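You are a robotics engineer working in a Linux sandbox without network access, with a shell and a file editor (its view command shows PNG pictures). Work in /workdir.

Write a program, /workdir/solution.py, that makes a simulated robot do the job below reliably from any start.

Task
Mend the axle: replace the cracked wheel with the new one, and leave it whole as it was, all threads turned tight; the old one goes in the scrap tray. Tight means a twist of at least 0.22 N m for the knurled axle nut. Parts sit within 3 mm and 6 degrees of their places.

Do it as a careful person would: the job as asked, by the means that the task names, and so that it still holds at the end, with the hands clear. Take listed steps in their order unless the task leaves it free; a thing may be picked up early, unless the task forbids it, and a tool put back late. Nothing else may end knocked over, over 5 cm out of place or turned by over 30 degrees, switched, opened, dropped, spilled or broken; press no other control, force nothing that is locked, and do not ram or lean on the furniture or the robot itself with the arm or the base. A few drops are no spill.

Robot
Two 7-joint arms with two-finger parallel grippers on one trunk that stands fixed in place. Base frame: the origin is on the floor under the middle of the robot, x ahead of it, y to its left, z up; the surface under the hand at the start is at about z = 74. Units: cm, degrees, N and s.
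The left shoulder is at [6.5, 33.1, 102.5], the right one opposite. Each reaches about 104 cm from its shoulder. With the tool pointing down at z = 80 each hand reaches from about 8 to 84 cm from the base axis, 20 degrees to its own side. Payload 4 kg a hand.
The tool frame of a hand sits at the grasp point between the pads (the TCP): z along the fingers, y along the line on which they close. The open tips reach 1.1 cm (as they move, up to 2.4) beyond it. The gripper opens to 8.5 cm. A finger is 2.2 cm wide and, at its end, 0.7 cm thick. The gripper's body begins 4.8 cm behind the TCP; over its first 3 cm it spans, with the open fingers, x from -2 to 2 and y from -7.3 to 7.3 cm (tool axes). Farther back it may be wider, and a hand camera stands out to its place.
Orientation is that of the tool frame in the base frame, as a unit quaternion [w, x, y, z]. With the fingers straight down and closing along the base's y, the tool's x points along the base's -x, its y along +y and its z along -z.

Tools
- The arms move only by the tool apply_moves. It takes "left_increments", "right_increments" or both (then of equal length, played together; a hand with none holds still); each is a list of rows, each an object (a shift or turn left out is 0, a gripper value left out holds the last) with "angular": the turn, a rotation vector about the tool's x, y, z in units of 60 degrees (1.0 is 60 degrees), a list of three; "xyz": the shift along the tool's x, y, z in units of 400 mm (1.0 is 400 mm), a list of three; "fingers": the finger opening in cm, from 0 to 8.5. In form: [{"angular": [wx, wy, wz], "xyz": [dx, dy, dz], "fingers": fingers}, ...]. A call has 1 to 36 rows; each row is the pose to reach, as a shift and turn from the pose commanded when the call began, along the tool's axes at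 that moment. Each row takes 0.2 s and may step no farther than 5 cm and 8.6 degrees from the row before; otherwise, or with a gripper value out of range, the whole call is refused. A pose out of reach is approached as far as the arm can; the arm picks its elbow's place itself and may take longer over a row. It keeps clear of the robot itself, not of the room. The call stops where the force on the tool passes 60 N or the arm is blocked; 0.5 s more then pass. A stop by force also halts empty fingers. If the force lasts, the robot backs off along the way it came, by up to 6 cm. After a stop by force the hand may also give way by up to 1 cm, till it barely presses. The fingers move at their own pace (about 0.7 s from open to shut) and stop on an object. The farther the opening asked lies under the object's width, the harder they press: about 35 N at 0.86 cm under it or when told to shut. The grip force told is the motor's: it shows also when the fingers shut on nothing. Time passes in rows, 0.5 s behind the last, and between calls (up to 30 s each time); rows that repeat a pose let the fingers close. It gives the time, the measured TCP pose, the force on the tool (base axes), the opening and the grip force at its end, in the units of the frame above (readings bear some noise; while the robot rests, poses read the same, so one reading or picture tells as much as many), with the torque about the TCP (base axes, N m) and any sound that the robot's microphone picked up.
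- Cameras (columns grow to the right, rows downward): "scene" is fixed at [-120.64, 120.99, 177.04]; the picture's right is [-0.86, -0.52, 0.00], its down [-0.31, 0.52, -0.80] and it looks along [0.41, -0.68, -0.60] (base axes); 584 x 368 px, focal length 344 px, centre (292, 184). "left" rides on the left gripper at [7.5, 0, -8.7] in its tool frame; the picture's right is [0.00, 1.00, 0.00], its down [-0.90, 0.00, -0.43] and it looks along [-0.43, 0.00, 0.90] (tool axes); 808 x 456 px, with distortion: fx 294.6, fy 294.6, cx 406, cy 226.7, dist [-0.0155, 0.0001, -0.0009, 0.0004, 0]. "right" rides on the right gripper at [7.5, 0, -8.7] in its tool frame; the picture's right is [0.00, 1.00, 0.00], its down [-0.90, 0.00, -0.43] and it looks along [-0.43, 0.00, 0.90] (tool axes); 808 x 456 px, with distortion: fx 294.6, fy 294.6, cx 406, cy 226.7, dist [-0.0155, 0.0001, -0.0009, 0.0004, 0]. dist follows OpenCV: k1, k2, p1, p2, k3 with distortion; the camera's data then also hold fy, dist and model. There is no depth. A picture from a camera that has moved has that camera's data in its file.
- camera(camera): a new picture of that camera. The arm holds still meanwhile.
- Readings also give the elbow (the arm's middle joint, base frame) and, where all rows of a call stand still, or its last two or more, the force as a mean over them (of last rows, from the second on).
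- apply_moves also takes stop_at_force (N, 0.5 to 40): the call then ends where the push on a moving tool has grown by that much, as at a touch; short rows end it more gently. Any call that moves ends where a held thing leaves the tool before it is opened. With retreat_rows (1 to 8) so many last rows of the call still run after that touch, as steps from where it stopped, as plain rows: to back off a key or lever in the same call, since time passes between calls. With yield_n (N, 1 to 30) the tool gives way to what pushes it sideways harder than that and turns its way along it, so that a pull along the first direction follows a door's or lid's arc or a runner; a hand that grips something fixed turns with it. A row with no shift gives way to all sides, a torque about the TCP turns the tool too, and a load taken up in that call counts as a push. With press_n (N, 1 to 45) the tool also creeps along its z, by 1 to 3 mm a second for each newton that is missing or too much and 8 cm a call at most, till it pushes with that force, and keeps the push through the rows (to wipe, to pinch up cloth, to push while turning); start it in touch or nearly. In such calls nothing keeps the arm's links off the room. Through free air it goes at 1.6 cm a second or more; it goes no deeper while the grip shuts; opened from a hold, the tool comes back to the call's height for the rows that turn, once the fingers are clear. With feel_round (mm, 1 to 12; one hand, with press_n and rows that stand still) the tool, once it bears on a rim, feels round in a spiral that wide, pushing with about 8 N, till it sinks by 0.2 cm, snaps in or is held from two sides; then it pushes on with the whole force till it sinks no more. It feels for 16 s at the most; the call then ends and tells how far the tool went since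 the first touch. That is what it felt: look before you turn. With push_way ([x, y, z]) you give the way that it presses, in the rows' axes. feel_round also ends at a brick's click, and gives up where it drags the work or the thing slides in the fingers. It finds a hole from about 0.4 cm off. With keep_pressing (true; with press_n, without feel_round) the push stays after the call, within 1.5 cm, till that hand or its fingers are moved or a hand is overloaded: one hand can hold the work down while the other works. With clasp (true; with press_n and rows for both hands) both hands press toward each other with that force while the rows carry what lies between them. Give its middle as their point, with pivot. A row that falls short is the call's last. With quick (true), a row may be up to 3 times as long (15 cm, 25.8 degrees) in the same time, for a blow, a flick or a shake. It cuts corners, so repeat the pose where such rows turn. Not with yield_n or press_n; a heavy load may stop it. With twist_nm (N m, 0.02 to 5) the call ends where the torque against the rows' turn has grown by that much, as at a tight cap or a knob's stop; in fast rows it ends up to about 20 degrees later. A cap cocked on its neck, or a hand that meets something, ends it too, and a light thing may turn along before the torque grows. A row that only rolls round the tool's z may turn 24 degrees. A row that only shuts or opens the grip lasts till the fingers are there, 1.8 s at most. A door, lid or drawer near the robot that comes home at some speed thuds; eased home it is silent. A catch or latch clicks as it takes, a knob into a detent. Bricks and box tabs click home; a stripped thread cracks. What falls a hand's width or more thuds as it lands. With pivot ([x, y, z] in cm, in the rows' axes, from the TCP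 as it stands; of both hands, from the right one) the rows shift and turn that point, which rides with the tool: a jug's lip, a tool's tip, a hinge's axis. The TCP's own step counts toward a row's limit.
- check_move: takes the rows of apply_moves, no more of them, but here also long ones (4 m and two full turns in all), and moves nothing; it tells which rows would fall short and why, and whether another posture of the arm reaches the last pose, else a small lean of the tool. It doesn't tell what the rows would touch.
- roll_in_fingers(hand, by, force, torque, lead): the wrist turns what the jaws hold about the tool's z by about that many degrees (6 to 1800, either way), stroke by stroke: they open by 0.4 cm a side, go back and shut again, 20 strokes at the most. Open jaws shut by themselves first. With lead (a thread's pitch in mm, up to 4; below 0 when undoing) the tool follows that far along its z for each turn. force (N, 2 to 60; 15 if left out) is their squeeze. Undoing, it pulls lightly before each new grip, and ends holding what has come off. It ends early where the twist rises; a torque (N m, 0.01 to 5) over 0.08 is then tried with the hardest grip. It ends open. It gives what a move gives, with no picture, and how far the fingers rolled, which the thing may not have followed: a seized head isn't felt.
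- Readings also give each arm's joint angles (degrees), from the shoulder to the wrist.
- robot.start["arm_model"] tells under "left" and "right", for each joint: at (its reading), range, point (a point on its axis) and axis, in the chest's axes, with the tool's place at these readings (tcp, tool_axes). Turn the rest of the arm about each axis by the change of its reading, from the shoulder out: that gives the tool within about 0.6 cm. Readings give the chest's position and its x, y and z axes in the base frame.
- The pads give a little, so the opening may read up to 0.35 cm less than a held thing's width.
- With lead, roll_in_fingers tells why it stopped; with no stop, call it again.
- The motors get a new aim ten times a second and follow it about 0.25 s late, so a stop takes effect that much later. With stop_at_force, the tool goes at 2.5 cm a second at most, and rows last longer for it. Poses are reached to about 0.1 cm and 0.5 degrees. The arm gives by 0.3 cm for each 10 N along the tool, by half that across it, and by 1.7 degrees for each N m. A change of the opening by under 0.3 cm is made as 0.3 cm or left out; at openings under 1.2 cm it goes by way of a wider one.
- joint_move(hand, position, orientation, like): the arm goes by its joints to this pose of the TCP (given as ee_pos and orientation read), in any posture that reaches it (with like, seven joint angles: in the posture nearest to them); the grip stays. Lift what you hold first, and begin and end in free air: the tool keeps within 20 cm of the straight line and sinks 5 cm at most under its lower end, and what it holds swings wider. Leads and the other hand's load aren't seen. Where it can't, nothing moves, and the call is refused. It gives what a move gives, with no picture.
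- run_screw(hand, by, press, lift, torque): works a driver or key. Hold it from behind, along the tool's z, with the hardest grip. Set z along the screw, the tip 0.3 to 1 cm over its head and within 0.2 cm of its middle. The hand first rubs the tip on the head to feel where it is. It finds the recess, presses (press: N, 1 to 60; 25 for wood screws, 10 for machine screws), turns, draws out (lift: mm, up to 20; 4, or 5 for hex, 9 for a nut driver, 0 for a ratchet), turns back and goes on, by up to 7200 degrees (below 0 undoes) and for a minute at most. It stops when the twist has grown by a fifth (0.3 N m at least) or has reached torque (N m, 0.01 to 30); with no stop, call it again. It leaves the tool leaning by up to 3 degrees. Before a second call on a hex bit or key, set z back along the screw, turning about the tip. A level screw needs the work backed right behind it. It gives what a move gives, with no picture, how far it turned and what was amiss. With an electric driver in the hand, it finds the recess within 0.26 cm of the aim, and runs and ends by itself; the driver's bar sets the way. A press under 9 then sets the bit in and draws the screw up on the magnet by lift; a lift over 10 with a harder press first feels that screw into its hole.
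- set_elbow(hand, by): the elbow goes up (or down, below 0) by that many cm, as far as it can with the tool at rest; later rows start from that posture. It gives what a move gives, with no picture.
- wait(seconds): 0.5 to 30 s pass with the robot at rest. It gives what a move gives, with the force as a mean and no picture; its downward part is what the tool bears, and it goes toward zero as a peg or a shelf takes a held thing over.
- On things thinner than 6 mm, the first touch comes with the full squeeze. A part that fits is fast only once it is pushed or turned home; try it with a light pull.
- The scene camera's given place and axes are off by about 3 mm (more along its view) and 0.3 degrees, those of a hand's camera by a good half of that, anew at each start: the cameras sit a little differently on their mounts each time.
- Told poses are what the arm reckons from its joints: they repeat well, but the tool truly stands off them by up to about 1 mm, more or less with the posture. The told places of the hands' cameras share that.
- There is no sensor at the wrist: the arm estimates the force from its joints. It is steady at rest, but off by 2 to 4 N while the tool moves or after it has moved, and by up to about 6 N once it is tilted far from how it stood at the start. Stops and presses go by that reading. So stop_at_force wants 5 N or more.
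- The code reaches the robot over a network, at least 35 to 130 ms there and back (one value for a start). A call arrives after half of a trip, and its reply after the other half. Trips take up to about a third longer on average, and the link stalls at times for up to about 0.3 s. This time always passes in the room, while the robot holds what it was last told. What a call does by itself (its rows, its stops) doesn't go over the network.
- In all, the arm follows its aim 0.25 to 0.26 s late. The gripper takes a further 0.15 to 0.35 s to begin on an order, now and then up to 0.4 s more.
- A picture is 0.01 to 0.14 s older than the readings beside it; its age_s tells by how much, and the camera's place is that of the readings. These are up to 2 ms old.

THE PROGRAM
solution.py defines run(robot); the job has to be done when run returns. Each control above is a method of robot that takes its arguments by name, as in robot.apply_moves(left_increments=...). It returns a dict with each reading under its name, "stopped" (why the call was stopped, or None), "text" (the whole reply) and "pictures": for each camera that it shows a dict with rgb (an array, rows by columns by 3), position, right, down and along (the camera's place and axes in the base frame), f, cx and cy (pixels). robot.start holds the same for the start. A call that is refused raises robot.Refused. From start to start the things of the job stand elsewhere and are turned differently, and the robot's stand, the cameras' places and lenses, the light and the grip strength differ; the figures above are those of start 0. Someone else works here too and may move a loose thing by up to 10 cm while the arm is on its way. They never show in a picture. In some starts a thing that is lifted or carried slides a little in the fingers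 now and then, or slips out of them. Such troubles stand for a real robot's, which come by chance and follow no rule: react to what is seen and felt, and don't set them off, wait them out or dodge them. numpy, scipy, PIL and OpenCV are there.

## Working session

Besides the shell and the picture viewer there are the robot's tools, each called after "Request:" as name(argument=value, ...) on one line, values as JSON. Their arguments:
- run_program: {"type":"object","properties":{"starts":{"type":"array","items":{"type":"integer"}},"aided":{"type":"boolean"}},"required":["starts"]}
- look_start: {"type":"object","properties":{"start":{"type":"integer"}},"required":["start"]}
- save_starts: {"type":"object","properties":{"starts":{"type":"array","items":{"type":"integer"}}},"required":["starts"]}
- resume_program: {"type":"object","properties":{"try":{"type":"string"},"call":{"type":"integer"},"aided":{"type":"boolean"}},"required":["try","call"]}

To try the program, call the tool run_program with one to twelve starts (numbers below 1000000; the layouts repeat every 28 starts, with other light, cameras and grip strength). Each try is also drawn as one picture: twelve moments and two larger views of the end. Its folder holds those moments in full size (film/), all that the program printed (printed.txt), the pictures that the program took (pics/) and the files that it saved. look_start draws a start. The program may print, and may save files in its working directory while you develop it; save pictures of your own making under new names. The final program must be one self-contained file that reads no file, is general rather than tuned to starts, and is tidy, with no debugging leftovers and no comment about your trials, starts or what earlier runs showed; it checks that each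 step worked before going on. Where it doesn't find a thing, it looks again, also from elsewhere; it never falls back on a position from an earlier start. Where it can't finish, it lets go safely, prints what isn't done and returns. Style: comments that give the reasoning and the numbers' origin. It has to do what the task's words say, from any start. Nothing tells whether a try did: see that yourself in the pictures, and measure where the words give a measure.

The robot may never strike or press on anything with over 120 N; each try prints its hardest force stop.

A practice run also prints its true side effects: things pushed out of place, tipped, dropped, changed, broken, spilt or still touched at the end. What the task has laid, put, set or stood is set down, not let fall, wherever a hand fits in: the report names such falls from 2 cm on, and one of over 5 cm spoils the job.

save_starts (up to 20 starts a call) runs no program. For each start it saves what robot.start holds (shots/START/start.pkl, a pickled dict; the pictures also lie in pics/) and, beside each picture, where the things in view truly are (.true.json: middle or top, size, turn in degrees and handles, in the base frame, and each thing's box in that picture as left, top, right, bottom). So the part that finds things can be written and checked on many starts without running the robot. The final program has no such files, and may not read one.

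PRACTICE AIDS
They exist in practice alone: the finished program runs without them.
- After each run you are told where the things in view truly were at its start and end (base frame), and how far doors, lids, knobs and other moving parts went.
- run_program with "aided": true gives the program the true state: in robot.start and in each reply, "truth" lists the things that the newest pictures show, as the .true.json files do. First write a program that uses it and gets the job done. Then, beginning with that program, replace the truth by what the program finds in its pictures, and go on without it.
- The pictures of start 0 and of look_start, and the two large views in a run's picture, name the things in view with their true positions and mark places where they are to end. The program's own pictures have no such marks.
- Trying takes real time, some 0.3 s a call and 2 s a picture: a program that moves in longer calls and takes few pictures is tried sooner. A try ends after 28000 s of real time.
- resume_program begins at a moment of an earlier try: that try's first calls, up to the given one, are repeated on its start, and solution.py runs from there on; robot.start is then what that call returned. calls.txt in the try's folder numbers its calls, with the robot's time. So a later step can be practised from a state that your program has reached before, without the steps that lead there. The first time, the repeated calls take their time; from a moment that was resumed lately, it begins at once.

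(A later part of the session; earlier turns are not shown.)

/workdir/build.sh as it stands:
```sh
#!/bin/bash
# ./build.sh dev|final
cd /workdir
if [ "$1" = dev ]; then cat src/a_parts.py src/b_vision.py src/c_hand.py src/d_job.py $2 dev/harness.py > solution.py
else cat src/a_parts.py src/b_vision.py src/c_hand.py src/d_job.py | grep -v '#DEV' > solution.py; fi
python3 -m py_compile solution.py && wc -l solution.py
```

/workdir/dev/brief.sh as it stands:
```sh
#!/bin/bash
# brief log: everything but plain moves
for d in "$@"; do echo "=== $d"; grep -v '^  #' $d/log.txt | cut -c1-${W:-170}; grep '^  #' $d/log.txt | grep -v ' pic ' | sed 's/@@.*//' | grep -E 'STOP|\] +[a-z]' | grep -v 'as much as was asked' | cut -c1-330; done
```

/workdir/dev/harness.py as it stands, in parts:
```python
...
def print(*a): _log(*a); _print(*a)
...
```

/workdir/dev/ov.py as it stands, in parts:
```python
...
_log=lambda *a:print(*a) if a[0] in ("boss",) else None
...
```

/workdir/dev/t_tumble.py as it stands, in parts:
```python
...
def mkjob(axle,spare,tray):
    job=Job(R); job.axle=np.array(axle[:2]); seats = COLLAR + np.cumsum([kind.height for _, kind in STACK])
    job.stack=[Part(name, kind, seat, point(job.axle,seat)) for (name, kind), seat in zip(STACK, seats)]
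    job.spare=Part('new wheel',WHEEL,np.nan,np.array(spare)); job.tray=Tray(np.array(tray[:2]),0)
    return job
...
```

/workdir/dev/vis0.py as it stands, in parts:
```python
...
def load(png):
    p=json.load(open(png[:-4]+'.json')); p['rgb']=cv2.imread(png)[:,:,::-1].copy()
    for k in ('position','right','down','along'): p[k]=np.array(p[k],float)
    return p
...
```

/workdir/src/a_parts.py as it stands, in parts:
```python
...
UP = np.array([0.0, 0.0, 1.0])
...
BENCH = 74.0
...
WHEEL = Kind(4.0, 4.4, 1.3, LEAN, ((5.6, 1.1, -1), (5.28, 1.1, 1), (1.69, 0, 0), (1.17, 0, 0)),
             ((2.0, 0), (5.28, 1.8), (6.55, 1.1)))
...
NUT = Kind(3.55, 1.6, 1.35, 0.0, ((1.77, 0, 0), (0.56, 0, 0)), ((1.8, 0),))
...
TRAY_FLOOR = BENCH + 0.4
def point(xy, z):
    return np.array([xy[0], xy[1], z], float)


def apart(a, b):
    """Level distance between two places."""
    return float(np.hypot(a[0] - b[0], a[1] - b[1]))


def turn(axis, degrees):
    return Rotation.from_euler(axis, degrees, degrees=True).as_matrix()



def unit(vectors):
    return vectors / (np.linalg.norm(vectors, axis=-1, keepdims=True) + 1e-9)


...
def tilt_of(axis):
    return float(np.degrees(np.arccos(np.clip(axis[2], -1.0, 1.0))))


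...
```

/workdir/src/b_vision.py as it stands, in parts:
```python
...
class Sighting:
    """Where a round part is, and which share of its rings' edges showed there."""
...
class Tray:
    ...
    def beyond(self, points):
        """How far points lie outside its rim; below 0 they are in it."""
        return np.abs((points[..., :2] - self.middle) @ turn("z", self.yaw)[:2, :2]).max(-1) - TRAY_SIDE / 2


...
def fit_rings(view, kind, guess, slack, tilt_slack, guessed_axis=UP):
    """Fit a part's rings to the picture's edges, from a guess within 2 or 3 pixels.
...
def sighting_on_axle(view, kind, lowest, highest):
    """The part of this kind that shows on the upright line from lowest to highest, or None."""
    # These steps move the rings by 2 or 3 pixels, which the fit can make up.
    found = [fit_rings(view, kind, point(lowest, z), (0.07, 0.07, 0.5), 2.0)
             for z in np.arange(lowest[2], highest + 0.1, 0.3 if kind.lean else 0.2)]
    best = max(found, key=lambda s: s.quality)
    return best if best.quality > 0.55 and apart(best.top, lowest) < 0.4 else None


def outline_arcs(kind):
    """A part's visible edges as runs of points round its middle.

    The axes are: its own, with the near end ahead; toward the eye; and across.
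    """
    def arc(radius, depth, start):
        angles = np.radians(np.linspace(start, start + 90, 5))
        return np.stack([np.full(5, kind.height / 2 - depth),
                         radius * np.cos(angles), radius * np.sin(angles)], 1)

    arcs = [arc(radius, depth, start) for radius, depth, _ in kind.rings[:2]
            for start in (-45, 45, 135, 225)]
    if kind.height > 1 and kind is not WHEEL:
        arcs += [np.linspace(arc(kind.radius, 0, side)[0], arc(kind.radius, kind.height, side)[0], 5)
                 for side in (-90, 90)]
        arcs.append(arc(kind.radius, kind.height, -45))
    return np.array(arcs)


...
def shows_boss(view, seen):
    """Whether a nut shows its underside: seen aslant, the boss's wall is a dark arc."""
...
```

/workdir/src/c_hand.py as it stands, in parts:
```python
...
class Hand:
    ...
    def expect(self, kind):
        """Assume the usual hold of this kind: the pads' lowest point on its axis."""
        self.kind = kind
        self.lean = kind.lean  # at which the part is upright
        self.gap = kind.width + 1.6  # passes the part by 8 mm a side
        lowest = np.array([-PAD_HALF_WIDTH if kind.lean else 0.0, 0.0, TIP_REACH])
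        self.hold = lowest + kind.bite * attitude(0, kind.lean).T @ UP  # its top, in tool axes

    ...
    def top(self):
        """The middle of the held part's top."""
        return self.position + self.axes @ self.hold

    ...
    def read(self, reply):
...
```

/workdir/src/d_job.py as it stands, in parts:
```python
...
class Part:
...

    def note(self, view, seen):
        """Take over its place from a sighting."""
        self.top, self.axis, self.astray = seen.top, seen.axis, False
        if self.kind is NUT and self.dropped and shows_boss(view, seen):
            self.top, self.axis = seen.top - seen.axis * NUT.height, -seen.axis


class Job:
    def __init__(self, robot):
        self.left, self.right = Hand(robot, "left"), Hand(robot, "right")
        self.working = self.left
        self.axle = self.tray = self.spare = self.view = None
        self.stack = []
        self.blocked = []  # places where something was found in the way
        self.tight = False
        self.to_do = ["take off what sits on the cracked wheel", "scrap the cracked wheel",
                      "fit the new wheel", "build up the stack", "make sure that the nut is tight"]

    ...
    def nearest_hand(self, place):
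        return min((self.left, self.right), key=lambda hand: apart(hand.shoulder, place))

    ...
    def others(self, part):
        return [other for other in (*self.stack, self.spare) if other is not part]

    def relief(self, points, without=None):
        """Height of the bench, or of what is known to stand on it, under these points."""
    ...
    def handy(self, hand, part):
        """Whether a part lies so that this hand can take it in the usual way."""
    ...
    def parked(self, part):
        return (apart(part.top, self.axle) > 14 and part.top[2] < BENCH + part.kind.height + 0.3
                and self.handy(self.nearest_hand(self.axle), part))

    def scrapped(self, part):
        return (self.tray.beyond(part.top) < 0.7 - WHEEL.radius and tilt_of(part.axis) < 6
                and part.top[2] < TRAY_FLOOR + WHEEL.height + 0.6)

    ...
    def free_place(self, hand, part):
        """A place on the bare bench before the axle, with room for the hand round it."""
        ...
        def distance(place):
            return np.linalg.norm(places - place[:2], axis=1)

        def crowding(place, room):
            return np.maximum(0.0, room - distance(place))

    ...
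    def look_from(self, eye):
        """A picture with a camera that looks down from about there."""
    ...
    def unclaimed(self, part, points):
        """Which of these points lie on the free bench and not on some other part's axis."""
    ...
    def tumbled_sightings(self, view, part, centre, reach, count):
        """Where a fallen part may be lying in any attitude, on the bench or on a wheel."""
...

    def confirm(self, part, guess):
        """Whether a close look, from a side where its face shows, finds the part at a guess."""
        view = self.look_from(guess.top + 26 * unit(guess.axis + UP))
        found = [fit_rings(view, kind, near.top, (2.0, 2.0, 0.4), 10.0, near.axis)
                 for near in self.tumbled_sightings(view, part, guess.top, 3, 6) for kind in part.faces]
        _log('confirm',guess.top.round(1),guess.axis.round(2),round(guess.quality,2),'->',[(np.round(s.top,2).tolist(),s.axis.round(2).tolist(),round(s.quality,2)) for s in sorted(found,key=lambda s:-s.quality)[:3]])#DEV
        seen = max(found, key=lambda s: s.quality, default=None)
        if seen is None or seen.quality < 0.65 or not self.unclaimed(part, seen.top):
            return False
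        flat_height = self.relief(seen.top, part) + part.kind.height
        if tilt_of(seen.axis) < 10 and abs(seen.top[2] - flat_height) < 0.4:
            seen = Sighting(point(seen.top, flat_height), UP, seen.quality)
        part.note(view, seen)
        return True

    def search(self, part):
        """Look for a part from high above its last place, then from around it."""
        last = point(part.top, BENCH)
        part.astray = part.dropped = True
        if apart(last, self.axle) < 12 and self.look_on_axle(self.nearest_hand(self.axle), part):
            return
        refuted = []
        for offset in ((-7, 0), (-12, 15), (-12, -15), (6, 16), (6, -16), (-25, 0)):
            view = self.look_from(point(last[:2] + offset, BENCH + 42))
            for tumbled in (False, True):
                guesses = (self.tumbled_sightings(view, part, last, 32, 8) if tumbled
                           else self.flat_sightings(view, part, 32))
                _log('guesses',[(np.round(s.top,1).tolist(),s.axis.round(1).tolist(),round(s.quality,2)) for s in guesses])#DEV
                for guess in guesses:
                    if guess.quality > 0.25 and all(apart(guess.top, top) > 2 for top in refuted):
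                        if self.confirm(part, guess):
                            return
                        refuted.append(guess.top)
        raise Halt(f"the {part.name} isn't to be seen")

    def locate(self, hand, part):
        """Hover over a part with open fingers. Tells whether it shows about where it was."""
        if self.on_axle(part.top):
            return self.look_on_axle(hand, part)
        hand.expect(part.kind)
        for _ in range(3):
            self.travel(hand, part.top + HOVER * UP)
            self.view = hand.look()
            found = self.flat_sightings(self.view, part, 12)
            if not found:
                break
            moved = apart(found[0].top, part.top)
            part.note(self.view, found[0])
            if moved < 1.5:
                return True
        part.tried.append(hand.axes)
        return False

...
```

```bash
cd /workdir && python3 - <<'E'
s=open('src/d_job.py').read()
old=s[s.index("    def confirm(self, part, guess):"):s.index("    def search(self, part):")]
new='''    def confirm(self, part, guess):
        """Whether two close looks agree on the part near a guess.

        One picture wouldn't do, since it shows a ring the same at either of two tilts.
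        """
        eye = guess.top + 26 * unit(guess.axis + UP)
        first = self.look_from(eye)
        found = [(kind, fit_rings(first, kind, near.top, (2.0, 2.0, 0.4), 10.0, near.axis))
                 for near in self.tumbled_sightings(first, part, guess.top, 3, 6) for kind in part.faces]
        _log('confirm',guess.top.round(1),guess.axis.round(2),round(guess.quality,2),'->',[(np.round(s.top,2).tolist(),s.axis.round(2).tolist(),round(s.quality,2)) for _,s in sorted(found,key=lambda s:-s[1].quality)[:3]])#DEV
        # Seen nearly edge-on, rings fit any straight edge.
        found = [(kind, seen) for kind, seen in found
                 if seen.quality > 0.6 and seen.axis @ unit(first.origin - seen.top) > 0.5]
        if not found:
            return False
        # A step round the axle keeps the stack out of the line of sight.
        aside = 10 * unit(np.cross(UP, point(guess.top[:2] - self.axle, 0)))
        second = self.look_from(eye - np.copysign(1, aside[0]) * aside)
        seen = max((agreement((second, first), kind, seen) for kind, seen in found),
                   key=lambda s: s.quality)
        _log('agreed',seen.top.round(2),seen.axis.round(2),round(seen.quality,2))#DEV
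        if seen.quality < 0.62 or not self.unclaimed(part, seen.top):
            return False
        flat_height = self.relief(seen.top, part) + part.kind.height
        if tilt_of(seen.axis) < 10 and abs(seen.top[2] - flat_height) < 0.4:
            seen = Sighting(point(seen.top, flat_height), UP, seen.quality)
        part.note(seen, first, second)
        return True

'''
s=s.replace(old,new)
s=s.replace('''    def note(self, view, seen):
        """Take over its place from a sighting."""
        self.top, self.axis, self.astray = seen.top, seen.axis, False
        if self.kind is NUT and self.dropped and shows_boss(view, seen):
''','''    def note(self, seen, *views):
        """Take over its place from a sighting."""
        self.top, self.axis, self.astray = seen.top, seen.axis, False
        if self.kind is NUT and self.dropped and any(shows_boss(view, seen) for view in views):
''')
s=s.replace("part.note(self.view, found[0])","part.note(found[0], self.view)")
s=s.replace("self.axle = self.tray = self.spare = self.view = None","self.axle = self.tray = self.spare = self.view = self.moving = None")
open('src/d_job.py','w').write(s)

s=open('src/b_vision.py').read()
old=s[s.index("    best = max(found, key=lambda s: s.quality)\n    return best if best.quality > 0.55"):s.index("def outline_arcs")]
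new='''    _log('axle fits',[(np.round(s.top-lowest,2).tolist(),round(s.quality,2)) for s in sorted(found,key=lambda s:-s.quality)[:4]])#DEV
    return max((s for s in found if s.quality > 0.6 and apart(s.top, lowest) < 0.4
                and s.top[2] > lowest[2] - 0.3), key=lambda s: s.quality, default=None)


def agreement(views, kind, seen):
    """A sighting as it holds up when it is fitted closely to each view in turn."""
    fits = []
    for view in views:
        seen = fit_rings(view, kind, seen.top, (0.3, 0.3, 0.3), 3.0, seen.axis)
        fits.append(seen)
    return Sighting(np.mean([fit.top for fit in fits], 0), unit(sum(fit.axis for fit in fits)),
                    min(fit.quality for fit in fits))


'''
s=s.replace(old,new)
open('src/b_vision.py','w').write(s)
E
cat > dev/t_spots.py <<'E'
import sys,glob,json,time; sys.path.insert(0,'/workdir/dev')
from t_tumble import *
for s in range(28):
    T={}
    for f in glob.glob(f'/workdir/shots/{s}/pics/*.true.json'):
        j=json.load(open(f)); j=j if isinstance(j,list) else j.get('things',j)
        for o in j: T.setdefault(o['name'],[]).append(o)
    if s==0: print(T.keys())
    def c(o): return np.array(o.get('centre',o.get('top')))
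    axle=c([v for k,v in T.items() if 'nut' in k][0][0])
    spare=[c(o) for k,v in T.items() if k.split()[-1]=='wheel' for o in v if apart(c(o),axle)>5][0]
    tray=c([v for k,v in T.items() if 'tray' in k][0][0])
    job=mkjob(axle,point(spare,BENCH+4.4),tray); near=job.nearest_hand(axle)
    out=[]
    for p in job.stack[:2:-1]:
        near.expect(p.kind); pl=job.free_place(near,p); p.top=point(pl,BENCH+p.kind.height)
        out.append('%s(%.0f,%.0f)%s'%(p.name[:3],*pl,'' if job.parked(p) else ' NOT PARKED'))
    cr=job.stack[2]; cr.top=point(tray,TRAY_FLOOR+4.4)
    print(s,near.side[0],axle[:2].round(),'spare',spare[:2].round(),job.handy(job.left,job.spare),'tray',tray[:2].round(),job.scrapped(cr),job.handy(job.right,cr),*out)
E
timeout 300 python3 dev/t_spots.py
```

```text
dict_keys(['wheel', 'brass axle washer', 'knurled axle nut', 'cracked wheel', 'scrap tray'])
0 l [60. 17.] spare [51. 36.] True tray [ 81. -14.] True True nut(40,17) was(37,4) top(53,-5) upp(39,-5)
1 l [65. 12.] spare [61. 37.] True tray [ 68. -23.] True True nut(46,19) was(39,7) top(50,-6) upp(51,27)
2 r [65. -8.] spare [69. 26.] True tray [ 88. -28.] True True nut(45,-17) was(38,-6) top(58,-30) upp(49,4)
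3 r [65. -8.] spare [60. 13.] True tray [ 73. -39.] True True nut(45,-17) was(38,-6) top(54,-29) upp(47,1)
4 l [60.  7.] spare [48. 27.] True tray [ 65. -27.] True True nut(40,8) was(35,16) top(48,-9) upp(35,-4)
5 l [60.  7.] spare [59. 32.] True tray [ 82. -17.] True True nut(44,19) was(39,7) top(54,-15) upp(42,-2)
6 r [60. -3.] spare [63. 29.] True tray [ 68. -34.] True True nut(44,-15) was(36,-4) top(46,12) upp(53,-22)
7 l [65. 12.] spare [70. 29.] True tray [ 83. -21.] True True nut(46,19) was(39,7) top(58,-10) upp(54,29)
8 l [65.  2.] spare [62. 21.] True tray [ 68. -16.] True True nut(43,13) was(45,27) top(44,-5) upp(53,32)
9 r [ 60. -13.] spare [64.  9.] True tray [ 67. -39.] True True nut(48,-29) was(40,-13) top(42,2) upp(50,14)
10 r [60. -3.] spare [60. 16.] True tray [ 83. -21.] True True nut(44,-15) was(36,-4) top(54,-30) upp(42,6)
11 r [ 60. -13.] spare [65. 15.] True tray [ 83. -30.] True True nut(48,-29) was(40,-13) top(44,4) upp(54,-41)
12 l [65.  2.] spare [60. 26.] True tray [ 76. -20.] True True nut(43,13) was(36,4) top(49,-10) upp(45,4)
13 l [65. 12.] spare [62. 31.] True tray [ 79. -13.] True True nut(46,19) was(39,7) top(52,-7) upp(53,42)
14 l [60.  7.] spare [63. 27.] True tray [ 84. -17.] True True nut(44,19) was(39,7) top(54,-15) upp(42,-2)
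15 r [60. -3.] spare [68. 15.] True tray [ 61. -32.] True True nut(44,-15) was(36,-4) top(46,12) upp(52,-21) NOT PARKED
16 l [60. 17.] spare [57. 32.] True tray [ 84. -11.] True True nut(40,17) was(40,30) top(53,-5) upp(40,0)
17 l [65.  2.] spare [74. 22.] True tray [ 77. -24.] True True nut(43,13) was(48,26) top(44,-5) upp(56,20)
18 r [65. -8.] spare [56. 10.] True tray [ 67. -29.] True True nut(45,-17) was(38,-6) top(36,8) upp(46,-2)
19 l [60.  7.] spare [73. 26.] True tray [ 68. -21.] True True nut(44,19) was(39,7) top(54,35) upp(48,-9)
20 r [60. -3.] spare [65. 33.] True tray [ 83. -27.] True True nut(44,-15) was(36,-4) top(54,-30) upp(54,16)
21 r [ 60. -13.] spare [67. 21.] True tray [ 64. -33.] True True nut(44,-25) was(40,-12) top(47,6) upp(53,-43) NOT PARKED
22 l [65.  2.] spare [64. 27.] True tray [ 69. -28.] True True nut(43,13) was(46,26) top(44,-5) upp(54,-15)
23 l [60.  2.] spare [61. 26.] True tray [ 64. -27.] True True nut(42,11) was(43,24) top(42,-7) upp(52,-17)
24 l [70. 27.] spare [60. 45.] True tray [91. -1.] True True nut(48,27) was(44,14) top(63,5) upp(53,16)
25 l [65.  2.] spare [77. 26.] True tray [ 72. -20.] True True nut(43,13) was(48,26) top(44,-5) upp(59,21)
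26 r [60. -3.] spare [64. 33.] True tray [ 75. -30.] True True nut(44,-15) was(36,-4) top(51,15) upp(54,-23)
27 l [60.  2.] spare [60. 20.] True tray [ 74. -31.] True True nut(42,11) was(42,24) top(52,-17) upp(40,0)
```

```bash
cd /workdir && sed -n '/def free_place/,/return places/p' old/src_v1/d_job.py; cat shots/15/pics/000_scene.true.json | head -c 2500
```

```text
    def free_place(self, hand, part):
        """A place on the bare bench before the axle, with room for the hand round it."""
        x, y = np.meshgrid(np.arange(-32.0, -5.0), np.arange(-30.0, 31.0))
        places = self.axle + np.stack([x.ravel(), y.ravel()], 1)

        def distance(place):
            return np.linalg.norm(places - place[:2], axis=1)

        def crowding(place, room):
            return np.maximum(0.0, room - distance(place))

        # A leaning hand has its wrist 19 cm nearer to the shoulder than an upright one, so
        # the upright parts go close by. Neither arm should reach far across the trunk.
        shoulder = SHOULDER[hand.side]
        nearest, farthest = (47, 68) if part.kind.lean else (33, 42)
        across = hand.outward * (shoulder[1] - places[:, 1]) - (places[:, 0] - shoulder[0])
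        cost = (0.2 * distance(self.axle) + 3 * crowding(self.axle, 20)
                + 2 * crowding(shoulder, nearest) + np.maximum(0.0, distance(shoulder) - farthest)
                + 0.5 * np.maximum(0.0, across) + crowding(self.tray, TRAY_SIDE + part.kind.radius))
        for other in self.others(part):
            room = part.kind.radius + other.kind.radius
            cost += 3 * crowding(other.top, room + 6) + 0.3 * crowding(other.top, room + 10)
        return places[np.argmin(cost)]
{"time_s": 0.0, "things": [{"name": "wheel", "centre": [60.0, -3.0, 77.8], "size": [13.1, 13.1, 4.4], "yaw": -90.0, "tilt": 0, "foot_top_z": [75.6, 80.0], "box": [128, 167, 151, 180]}, {"name": "wheel", "centre": [68.4, 14.6, 76.2], "size": [13.1, 13.1, 4.4], "yaw": -143.0, "tilt": 0, "foot_top_z": [74.0, 78.4], "box": [96, 179, 121, 193]}, {"name": "wheel", "centre": [60.0, -3.0, 91.0], "size": [13.1, 13.1, 4.4], "yaw": -90.0, "tilt": 0, "foot_top_z": [88.8, 93.2], "box": [124, 148, 147, 160]}, {"name": "brass axle washer", "centre": [60.0, -3.0, 93.4], "size": [3.2, 3.2, 0.5], "yaw": -90.0, "tilt": 0, "foot_top_z": [93.2, 93.7]}, {"name": "knurled axle nut", "centre": [60.0, -3.0, 94.5], "size": [3.6, 3.6, 1.6], "yaw": -90.0, "tilt": 0, "foot_top_z": [93.7, 95.3]}, {"name": "cracked wheel", "centre": [60.0, -3.0, 84.4], "size": [13.1, 13.1, 4.4], "yaw": -90.0, "tilt": 0, "foot_top_z": [82.2, 86.6], "box": [126, 158, 149, 170]}, {"name": "scrap tray", "top": [61.3, -32.3, 74.4], "size": [17.4, 17.4], "yaw": -114.0}]}
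```

View /workdir/shots/15/pics/000_scene.png

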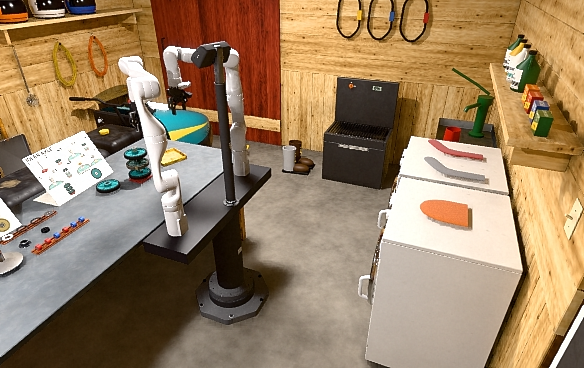

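```bash
cd /workdir && python3 - <<'E'
s=open('src/d_job.py').read()
old=s[s.index("        cost = (0.2 * distance(self.axle) + 3 * crowding(self.axle, 20)"):s.index("        return places[np.argmin(cost)]")]
new='''        cost = (0.2 * distance(self.axle) + 2 * crowding(shoulder, nearest)
                + np.maximum(0.0, distance(shoulder) - farthest) + 0.5 * np.maximum(0.0, across))
        # Fingers need 5 cm beside a part, the hand's body 13 cm beside the stack.
        gaps = [self.tray.beyond(places), distance(self.axle) - WHEEL.radius - 8 + part.kind.radius / 2]
        gaps += [distance(other.top) - other.kind.radius for other in self.others(part)]
        gaps += [distance(place) - WHEEL.radius for place in self.blocked]
        for gap in gaps:
            cost += np.interp(gap - part.kind.radius, [-25, 5, 10], [300, 2, 0])
'''
s=s.replace(old,new)
open('src/d_job.py','w').write(s)
t=open('dev/t_spots.py').read()
t=t.replace("job=mkjob(axle,point(spare,BENCH+4.4),tray);","job=mkjob(axle,point(spare,BENCH+4.4),tray); job.tray.yaw=[v for k,v in T.items() if 'tray' in k][0][0]['yaw'];")
t=t.replace("out.append('%s(%.0f,%.0f)%s'%(p.name[:3],*pl,","out.append('%s(%.0f,%.0f|a%.0f s%.0f)%s'%(p.name[:3],*pl,apart(pl,axle),apart(pl,near.shoulder),")
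t=t.replace("job.handy(job.left,job.spare),'tray',tray[:2].round(),job.scrapped(cr),job.handy(job.right,cr)","'tray',tray[:2].round()")
open('dev/t_spots.py','w').write(t)
E
timeout 300 python3 dev/t_spots.py
```

```text
dict_keys(['wheel', 'brass axle washer', 'knurled axle nut', 'cracked wheel', 'scrap tray'])
0 l [60. 17.] spare [51. 36.] tray [ 81. -14.] nut(37,6|a25 s41) was(37,20|a23 s33) top(50,-9|a28 s61) upp(45,3|a21 s49)
1 l [65. 12.] spare [61. 37.] tray [ 68. -23.] nut(40,17|a25 s37) was(44,30|a28 s38) top(42,-2|a27 s50) upp(53,-13|a28 s65)
2 r [65. -8.] spare [69. 26.] tray [ 88. -28.] nut(47,-26|a25 s41) was(40,-12|a25 s40) top(46,6|a24 s56) upp(59,-33|a26 s53)
3 r [65. -8.] spare [60. 13.] tray [ 73. -39.] nut(47,-26|a25 s41) was(40,-12|a25 s40) top(40,2|a27 s49) upp(54,-37|a31 s48)
4 l [60.  7.] spare [48. 27.] tray [ 65. -27.] nut(35,12|a25 s35) was(36,3|a24 s42) top(47,-12|a23 s61) upp(34,-5|a29 s47)
5 l [60.  7.] spare [59. 32.] tray [ 82. -17.] nut(35,12|a25 s35) was(41,24|a25 s36) top(53,-15|a23 s67) upp(41,-1|a21 s49)
6 r [60. -3.] spare [63. 29.] tray [ 68. -34.] nut(42,-21|a25 s38) was(35,-7|a25 s39) top(41,10|a23 s55) upp(53,-27|a25 s47)
7 l [65. 12.] spare [70. 29.] tray [ 83. -21.] nut(47,30|a25 s41) was(40,8|a25 s42) top(55,-14|a28 s68) upp(56,41|a30 s50)
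8 l [65.  2.] spare [62. 21.] tray [ 68. -16.] nut(42,13|a25 s41) was(45,26|a31 s39) top(42,-3|a24 s51) upp(54,32|a32 s48)
9 r [ 60. -13.] spare [64.  9.] tray [ 67. -39.] nut(42,-31|a25 s36) was(35,-9|a25 s37) top(45,6|a24 s55) upp(53,-32|a20 s47)
10 r [60. -3.] spare [60. 16.] tray [ 83. -21.] nut(42,-21|a25 s38) was(35,-7|a25 s39) top(54,-33|a31 s48) upp(41,5|a21 s51)
11 r [ 60. -13.] spare [65. 15.] tray [ 83. -30.] nut(42,-31|a25 s36) was(35,-9|a25 s37) top(45,6|a24 s55) upp(54,-38|a26 s48)
12 l [65.  2.] spare [60. 26.] tray [ 76. -20.] nut(42,13|a25 s41) was(42,27|a34 s36) top(43,-5|a23 s53) upp(54,-16|a21 s68)
13 l [65. 12.] spare [62. 31.] tray [ 79. -13.] nut(40,17|a25 s37) was(44,30|a28 s38) top(53,-13|a28 s65) upp(42,2|a25 s47)
14 l [60.  7.] spare [63. 27.] tray [ 84. -17.] nut(42,25|a25 s36) was(35,11|a25 s36) top(54,-15|a23 s68) upp(41,-1|a21 s49)
15 r [60. -3.] spare [68. 15.] tray [ 61. -32.] nut(42,-21|a25 s38) was(35,-7|a25 s39) top(41,10|a23 s55) upp(53,17|a21 s68)
16 l [60. 17.] spare [57. 32.] tray [ 84. -11.] nut(37,6|a25 s41) was(39,27|a23 s33) top(49,-9|a28 s60) upp(52,47|a31 s48)
17 l [65.  2.] spare [74. 22.] tray [ 77. -24.] nut(42,13|a25 s41) was(48,26|a29 s42) top(43,-5|a23 s53) upp(59,32|a31 s53)
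18 r [65. -8.] spare [56. 10.] tray [ 67. -29.] nut(46,-25|a25 s40) was(40,-12|a25 s40) top(39,2|a28 s48) upp(46,19|a33 s65)
19 l [60.  7.] spare [73. 26.] tray [ 68. -21.] nut(42,25|a25 s36) was(35,11|a25 s36) top(54,37|a31 s48) upp(41,-1|a21 s49)
20 r [60. -3.] spare [65. 33.] tray [ 83. -27.] nut(42,-21|a25 s38) was(35,-7|a25 s39) top(54,-33|a31 s48) upp(41,5|a21 s51)
21 r [ 60. -13.] spare [67. 21.] tray [ 64. -33.] nut(42,-31|a25 s36) was(35,-9|a25 s37) top(48,8|a24 s58) upp(41,-3|a21 s46)
22 l [65.  2.] spare [64. 27.] tray [ 69. -28.] nut(42,13|a25 s41) was(46,26|a31 s40) top(43,-5|a23 s53) upp(54,-15|a20 s68)
23 l [60.  2.] spare [61. 26.] tray [ 64. -27.] nut(42,20|a25 s38) was(35,6|a25 s39) top(40,-11|a24 s55) upp(47,-22|a27 s68)
24 l [70. 27.] spare [60. 45.] tray [91. -1.] nut(45,22|a25 s40) was(45,35|a26 s39) top(53,5|a28 s54) upp(47,57|a38 s47)
25 l [65.  2.] spare [77. 26.] tray [ 72. -20.] nut(42,13|a25 s41) was(48,26|a29 s42) top(43,-5|a23 s53) upp(59,27|a26 s53)
26 r [60. -3.] spare [64. 33.] tray [ 75. -30.] nut(42,-21|a25 s38) was(35,-7|a25 s39) top(54,-33|a31 s48) upp(41,5|a21 s51)
27 l [60.  2.] spare [60. 20.] tray [ 74. -31.] nut(35,7|a25 s39) was(41,19|a25 s37) top(50,-19|a23 s68) upp(40,-2|a20 s49)
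```

```bash
cd /workdir && ./build.sh dev
```

```text
1339 solution.py
```

Request:
run_program(starts=[1,15,24,9], aided=true)

```text
start 1: the program ran to its end; ended at 590 s after 271 calls; force stops 0; side effects: none; picture: runs/021_start1/film.png
truly, at the start (base frame, cm): wheel middle [65.0, 12.0, 77.8], turned -90.0 degrees; wheel middle [60.7, 36.9, 76.2], turned -16.0 degrees; wheel middle [65.0, 12.0, 91.0], turned -90.0 degrees; brass axle washer middle [65.0, 12.0, 93.4], turned -90.0 degrees; knurled axle nut middle [65.0, 12.0, 94.5], turned -90.0 degrees; cracked wheel middle [65.0, 12.0, 84.4], turned -90.0 degrees; scrap tray top [67.5, -23.0, 74.4], turned -100.0 degrees
truly, at the end (base frame, cm): wheel middle [65.0, 12.0, 77.8], turned -90.0 degrees; wheel middle [65.1, 12.0, 84.4], turned -40.0 degrees; wheel middle [65.0, 11.9, 91.0], turned -83.0 degrees; knurled axle nut middle [40.3, 17.6, 74.8], turned -84.0 degrees; cracked wheel middle [67.7, -23.1, 76.6], turned -114.0 degrees; scrap tray top [67.5, -23.0, 74.4], turned -100.0 degrees
washer: it slipped out of the fingers
nut: it slipped out of the fingers
Stopped, since the nut isn't to be seen. Not done: build up the stack; make sure that the nut is tight.
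calls 271 real 322

start 15: the program ran to its end; ended at 428 s after 188 calls; force stops 0; side effects: none; picture: runs/021_start15/film.png
truly, at the start (base frame, cm): wheel middle [60.0, -3.0, 77.8], turned -90.0 degrees; wheel middle [68.4, 14.6, 76.2], turned -143.0 degrees; wheel middle [60.0, -3.0, 91.0], turned -90.0 degrees; brass axle washer middle [60.0, -3.0, 93.4], turned -90.0 degrees; knurled axle nut middle [60.0, -3.0, 94.5], turned -90.0 degrees; cracked wheel middle [60.0, -3.0, 84.4], turned -90.0 degrees; scrap tray top [61.3, -32.3, 74.4], turned -114.0 degrees
truly, at the end (base frame, cm): wheel middle [60.0, -3.0, 77.8], turned -90.0 degrees; wheel middle [68.4, 14.6, 76.2], turned -143.0 degrees; wheel middle [60.0, -3.0, 91.0], turned -89.0 degrees; brass axle washer middle [36.4, -5.7, 74.2], turned -79.0 degrees; knurled axle nut middle [42.0, -20.9, 74.8], turned -87.0 degrees; cracked wheel middle [60.0, -3.0, 84.4], turned -89.0 degrees; scrap tray top [61.3, -32.3, 74.4], turned -114.0 degrees
washer: the fingers missed it
Stopped, since the washer isn't to be seen. Not done: take off what sits on the cracked wheel; scrap the cracked wheel; fit the new wheel; build up the stack; make sure that the nut is tight.
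calls 188 real 216

start 24: the program ran to its end; ended at 640 s after 268 calls; force stops 0; side effects: none; picture: runs/021_start24/film.png
truly, at the start (base frame, cm): wheel middle [70.0, 27.0, 77.8], turned -90.0 degrees; wheel middle [60.3, 45.3, 76.2], turned 117.0 degrees; wheel middle [70.0, 27.0, 91.0], turned -90.0 degrees; brass axle washer middle [70.0, 27.0, 93.4], turned -90.0 degrees; knurled axle nut middle [70.0, 27.0, 94.5], turned -90.0 degrees; cracked wheel middle [70.0, 27.0, 84.4], turned -90.0 degrees; scrap tray top [91.1, -0.8, 74.4], turned -99.0 degrees
truly, at the end (base frame, cm): wheel middle [70.0, 27.0, 77.8], turned -90.0 degrees; wheel middle [70.0, 27.0, 84.4], turned 94.0 degrees; wheel middle [70.0, 27.1, 90.9], turned -89.0 degrees; brass axle washer middle [70.0, 27.0, 93.4], turned -89.0 degrees; knurled axle nut middle [70.0, 27.0, 94.4], turned -162.0 degrees; cracked wheel middle [91.4, -0.6, 76.6], turned -108.0 degrees; scrap tray top [91.1, -0.8, 74.4], turned -99.0 degrees
top wheel: it slipped out of the fingers
new wheel: it slipped out of the fingers
nut: twist 0.39 N m
The axle is mended.
calls 268 real 338

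start 9: the program ran to its end; ended at 520 s after 221 calls; force stops 0; side effects: none; picture: runs/021_start9/film.png
truly, at the start (base frame, cm): wheel middle [60.0, -13.0, 77.8], turned -90.0 degrees; wheel middle [63.6, 9.3, 76.2], turned 158.0 degrees; wheel middle [60.0, -13.0, 91.0], turned -90.0 degrees; brass axle washer middle [60.0, -13.0, 93.4], turned -90.0 degrees; knurled axle nut middle [60.0, -13.0, 94.5], turned -90.0 degrees; cracked wheel middle [60.0, -13.0, 84.4], turned -90.0 degrees; scrap tray top [67.2, -38.8, 74.4], turned -120.0 degrees
truly, at the end (base frame, cm): wheel middle [60.0, -13.0, 77.8], turned -90.0 degrees; wheel middle [60.0, -13.0, 84.4], turned 139.0 degrees; wheel middle [59.9, -13.0, 91.0], turned -89.0 degrees; brass axle washer middle [60.0, -12.9, 93.4], turned -88.0 degrees; knurled axle nut middle [41.9, -30.4, 74.8], turned -98.0 degrees; cracked wheel middle [67.4, -38.8, 76.6], turned -115.0 degrees; scrap tray top [67.2, -38.8, 74.4], turned -120.0 degrees
nut: it slipped out of the fingers
Stopped, since neither hand can get at the nut. Not done: build up the stack; make sure that the nut is tight.
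calls 221 real 276
```

```bash
cd /workdir && W=330 dev/brief.sh runs/021_start1 | tail -60
```

```text
  #191 t446 l n5  [42.88, 17.36, 100.1] F [2.2, 0.8, -2.0] T [0.03, -0.01, 0.14] w 5.6 g 0.1 J [48, 5, 0, 124, 51, 45, -100]  
  #192 t449 l n10  [39.93, 25.11, 103.1] F [0.0, -0.8, -0.6] T [0.18, -0.23, 0.07] w 4.81 g 0.1 J [25, 6, 14, 102, -1, 71, 2]  
  #194 t456 l n13  [49.86, 24.99, 100.13] F [-1.4, -1.3, -0.4] T [0.15, -0.36, 0.25] w 4.81 g 0.1 J [29, 21, 27, 90, -10, 70, -49]  
  #195 t458 l n7  [49.82, 25.05, 81.56] F [-0.1, 0.7, -0.3] T [-0.11, -0.23, 0.22] w 4.81 g 0.0 J [24, 36, 21, 105, -18, 41, -42]  
  #196 t460 l n11 {'stop_at_force': 8.0} [49.86, 24.99, 76.5] F [2.0, 0.2, -0.2] T [0.03, 0.16, 0.25] w 4.81 g 0.0 J [22, 42, 18, 106, -21, 34, -40]  
  #197 t461 l n2  [49.85, 25.0, 76.62] F [1.4, 0.1, -0.4] T [0.04, 0.06, 0.22] w 4.81 g 0.0 J [22, 42, 18, 106, -21, 34, -40]  
  #198 t462 l n2  [49.82, 25.01, 76.52] F [1.5, 0.2, -0.3] T [0.0, 0.07, 0.23] w 4.81 g 0.1 J [22, 42, 18, 106, -21, 34, -40]  
  #199 t464 l n1  [49.82, 25.0, 76.53] F [1.4, 0.1, -0.3] T [0.02, 0.07, 0.23] w 3.19 g 32.1 J [22, 42, 18, 106, -21, 34, -40]  
  #200 t467 l n10 {'stop_at_force': 15.0} [49.85, 25.02, 81.61] F [0.5, -0.7, -1.7] T [0.0, -0.02, 0.22] w 3.19 g 31.4 J [24, 36, 21, 105, -18, 41, -42]  
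  #201 t469 l n7  [49.82, 25.08, 99.47] F [0.5, -0.9, -1.0] T [0.12, -0.17, 0.12] w 3.19 g 31.9 J [28, 22, 25, 90, -9, 69, -50]  
  #202 t471 l n10  [56.59, 35.98, 99.03] F [0.5, -0.9, -1.8] T [0.16, -0.21, 0.19] w 3.19 g 31.9 J [9, 22, 18, 91, -9, 56, 7]  
  #203 t473 l n7  [56.67, 35.92, 81.36] F [0.9, -1.1, -2.4] T [0.06, -0.07, 0.2] w 3.19 g 31.5 J [4, 36, 11, 105, -16, 28, 14]  
  #205 t478 l n1  [56.73, 35.91, 76.53] F [1.3, 0.7, -1.4] T [-0.06, 0.05, 0.3] w 4.85 g 0.1 J [2, 42, 8, 106, -17, 21, 16]  
  #206 t480 l n4  [57.07, 35.9, 81.44] F [1.1, 0.3, -1.5] T [0.08, -0.02, 0.12] w 4.85 g 0.0 J [5, 42, 14, 91, -12, 47, 10]  
  #208 t483 l n11 {'stop_at_force': 8.0} [57.18, 35.96, 76.3] F [0.6, -0.7, -1.2] T [0.26, -0.22, 0.19] w 4.85 g 0.1 J [4, 47, 13, 92, -14, 41, 11]  
  #209 t484 l n2  [57.27, 36.01, 76.43] F [0.5, -0.1, -0.2] T [0.18, -0.19, 0.18] w 4.85 g 0.1 J [4, 47, 13, 92, -14, 41, 11]  
  #210 t485 l n2  [57.21, 35.88, 76.39] F [0.5, -0.2, -1.1] T [0.14, -0.13, 0.17] w 4.85 g 0.0 J [4, 47, 13, 92, -14, 41, 11]  
  #211 t486 l n1  [57.18, 35.92, 76.37] F [1.4, -0.3, -1.3] T [0.13, 0.01, 0.19] w 3.19 g 32.2 J [4, 47, 12, 92, -14, 41, 11]  
  #212 t489 l n9  [57.21, 36.02, 99.19] F [0.7, -1.0, -2.8] T [0.28, -0.09, 0.09] w 3.19 g 31.1 J [5, 30, 15, 76, -8, 74, 6]  
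  #213 t491 l n9  [64.97, 12.02, 99.14] F [-0.1, 0.5, -2.7] T [-0.03, -0.21, 0.22] w 3.19 g 31.5 J [23, 47, 10, 43, -7, 89, 3]  
  #215 t492 l n2  [65.0, 12.04, 98.3] F [0.6, -0.2, -0.8] T [-0.05, -0.09, 0.31] w 3.19 g 31.1 J [23, 46, 9, 48, -7, 84, 4]  
  #216 t493 l n2  [65.0, 12.05, 98.14] F [0.3, -0.2, 0.4] T [-0.05, -0.08, 0.33] w 3.19 g 31.6 J [23, 46, 9, 48, -7, 84, 4]  
  #217 t494 l n2  [64.92, 12.07, 98.31] F [0.9, 0.4, 0.3] T [-0.11, -0.09, 0.26] w 3.19 g 31.3 J [23, 46, 9, 48, -7, 84, 4]  
  #218 t498 l n15 {'stop_at_force': 6.0} [64.9, 12.06, 95.58] F [0.1, -0.7, 2.5] T [0.19, -0.04, 0.19] w 3.19 g 32.3 J [23, 46, 9, 52, -7, 80, 4]  
  #219 t499 l n1  [64.92, 12.05, 95.36] F [1.3, 0.2, -0.5] T [-0.01, 0.05, 0.16] w 4.85 g 0.1 J [23, 46, 9, 52, -7, 79, 4]  
  #220 t500 l n3  [65.0, 12.1, 99.21] F [-0.2, 0.0, -0.2] T [0.01, -0.25, 0.1] w 4.85 g 0.1 J [22, 47, 9, 43, -7, 88, 3]  
  #222 t502 l n2  [64.96, 12.07, 100.14] F [-0.9, -1.6, -0.6] T [0.24, -0.41, 0.06] w 4.85 g 0.1 J [22, 47, 9, 42, -7, 90, 3]  
  #223 t504 l n9  [40.07, 17.02, 99.98] F [0.9, -1.0, -0.5] T [0.22, -0.01, 0.14] w 5.11 g 0.0 J [30, 11, 6, 101, -1, 66, 1]  
  #224 t506 l n7  [40.05, 17.12, 81.61] F [1.6, -0.3, 1.0] T [0.07, -0.05, 0.16] w 5.11 g 0.1 J [29, 29, 6, 118, -5, 33, 5]  
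  #226 t509 l n11 {'stop_at_force': 8.0} [40.09, 17.08, 76.54] F [0.8, 0.0, -0.5] T [0.02, -0.07, 0.28] w 5.11 g 0.1 J [28, 36, 4, 119, -6, 24, 6]  
  #227 t511 l n1  [40.1, 17.08, 76.57] F [1.2, 0.0, -0.3] T [0.01, -0.01, 0.28] w 3.51 g 31.8 J [28, 36, 4, 119, -6, 24, 6]  
  #228 t513 l n9  [40.22, 17.04, 90.97] F [-0.1, -1.7, -1.4] T [0.27, -0.13, 0.16] w 0.0 g 26.0 J [30, 19, 7, 111, -3, 50, 3] STOP stopped in row 6 (left hand): the held thing left the tool; the commanded pose is now the measured one 
  #229 t514 l n1  [40.21, 17.04, 90.97] F [0.1, -1.5, -1.3] T [0.26, -0.08, 0.18] w 5.11 g 0.2 J [30, 19, 7, 111, -3, 50, 3]  
  #230 t516 l n4  [40.15, 17.06, 100.14] F [1.5, 0.9, -0.4] T [-0.09, -0.04, 0.1] w 5.11 g 0.0 J [30, 12, 6, 101, -1, 66, 2]  
  #231 t519 l n11  [40.26, 12.38, 104.53] F [1.4, 0.4, -2.1] T [0.02, -0.02, 0.08] w 5.6 g 0.1 J [51, 1, -4, 118, 45, 52, -91]  
  #233 t521 l n3  [42.33, 16.32, 100.0] F [1.0, 0.0, -1.0] T [0.14, 0.01, 0.21] w 5.64 g 0.0 J [48, 5, -1, 123, 51, 46, -100]  
  #234 t522 l n5  [42.32, 16.27, 90.13] F [2.5, -0.5, 0.1] T [0.09, 0.26, 0.4] w 5.6 g 0.1 J [54, 18, 5, 133, 74, 33, -132]  
  #236 t525 l n5  [42.31, 16.25, 100.13] F [2.1, 0.4, -0.6] T [-0.03, 0.05, 0.16] w 5.64 g 0.0 J [51, 5, 1, 123, 51, 45, -101]  
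  #237 t526 l n5  [37.64, 7.78, 100.09] F [1.3, 1.5, -0.4] T [-0.08, 0.06, 0.02] w 5.6 g 0.0 J [58, 6, -6, 123, 52, 46, -101]  
  #238 t528 l n5  [37.53, 7.73, 90.12] F [1.4, 1.0, 1.0] T [-0.04, 0.26, 0.11] w 5.6 g 0.0 J [61, 18, -2, 133, 77, 34, -132]  
  #240 t532 l n5  [37.56, 7.73, 100.09] F [1.2, 0.4, -2.2] T [-0.08, -0.13, 0.12] w 5.64 g 0.0 J [56, 5, -6, 123, 51, 44, -100]  
  #241 t535 l n9  [46.0, 30.84, 104.58] F [1.3, -0.6, -1.3] T [0.18, -0.06, 0.18] w 5.6 g 0.0 J [37, 1, 8, 118, 45, 52, -91]  
  #243 t541 l n12  [73.6, 10.6, 107.12] F [0.4, 1.0, -0.1] T [-0.04, -0.04, 0.06] w 5.64 g 0.0 J [25, 33, 0, 67, 22, 47, -37]  
  #245 t544 l n12  [60.31, 40.03, 99.97] F [0.8, -0.6, -1.1] T [0.11, -0.14, 0.19] w 5.6 g 0.1 J [17, 16, 18, 110, 32, 22, -54]  
  #246 t545 l n3  [60.27, 40.09, 95.17] F [2.6, 0.2, -0.9] T [0.14, 0.08, 0.26] w 5.64 g 0.1 J [21, 21, 24, 114, 36, 13, -62]  
  #248 t547 l n3  [60.33, 40.07, 100.15] F [0.2, 0.3, -0.9] T [-0.05, -0.1, 0.12] w 5.6 g 0.0 J [16, 16, 18, 109, 31, 23, -54]  
  #249 t551 l n17  [28.84, 0.46, 104.56] F [0.8, 2.3, -1.4] T [-0.26, -0.07, -0.15] w 5.6 g 0.1 J [62, 1, -18, 118, 45, 52, -91]  
  #251 t554 l n12  [59.38, 16.21, 100.04] F [1.2, 0.7, -0.2] T [0.03, 0.02, 0.09] w 5.6 g 0.0 J [28, 17, 1, 107, 40, 26, -61]  
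  #252 t556 l n3  [59.34, 16.06, 95.18] F [1.3, -0.4, -0.7] T [0.16, 0.11, 0.18] w 5.64 g 0.1 J [34, 22, 9, 112, 49, 18, -72]  
  #254 t558 l n3  [59.31, 16.13, 100.17] F [0.7, -1.2, 0.6] T [0.24, 0.1, 0.17] w 5.6 g 0.1 J [28, 17, 1, 107, 40, 26, -61]  
  #255 t561 l n8  [46.04, 32.63, 104.56] F [1.0, -0.4, -0.5] T [0.17, -0.01, 0.21] w 5.6 g 0.1 J [35, 1, 9, 118, 45, 52, -92]  
  #257 t566 l n12  [64.98, 6.34, 106.26] F [0.0, 0.0, -1.7] T [0.02, -0.24, 0.15] w 5.6 g 0.2 J [29, 24, -4, 83, 30, 41, -45]  
  #259 t569 l n8  [45.64, 1.22, 104.55] F [0.3, 1.2, -2.3] T [-0.17, -0.19, 0.06] w 5.6 g 0.1 J [42, 8, -8, 110, 37, 33, -58]  
  #261 t571 l n6  [59.69, 7.33, 100.11] F [0.2, 0.9, 0.1] T [-0.07, -0.17, 0.08] w 5.6 g 0.0 J [33, 21, 0, 100, 38, 28, -58]  
  #262 t572 l n3  [59.72, 7.48, 94.78] F [-0.5, 0.6, 0.1] T [-0.09, -0.2, 0.13] w 5.6 g 0.1 J [39, 26, 7, 105, 46, 19, -68]  
  #264 t576 l n3  [59.65, 7.41, 100.11] F [-0.4, 0.3, -0.8] T [0.03, -0.27, 0.14] w 5.64 g 0.0 J [34, 21, 0, 101, 38, 28, -58]  
  #265 t578 l n4  [53.08, 4.1, 104.81] F [0.4, -0.5, 1.2] T [0.2, 0.08, 0.01] w 5.6 g 0.0 J [37, 13, -4, 103, 36, 34, -55]  
  #267 t580 l n3  [58.12, 1.15, 104.7] F [1.3, 0.5, -0.2] T [-0.13, 0.08, 0.14] w 5.6 g 0.1 J [35, 21, -5, 92, 33, 36, -50]  
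  #269 t583 l n12  [24.97, -1.93, 104.44] F [0.8, 0.8, -2.0] T [-0.13, -0.06, 0.13] w 5.6 g 0.0 J [67, 1, -20, 118, 46, 53, -92]  
  #271 t590 l n18  [28.0, 50.04, 114.77] F [0.2, -0.8, -1.8] T [0.08, -0.24, 0.2] w 5.6 g 0.2 J [58, -26, 60, 93, 22, 99, -36]  
```

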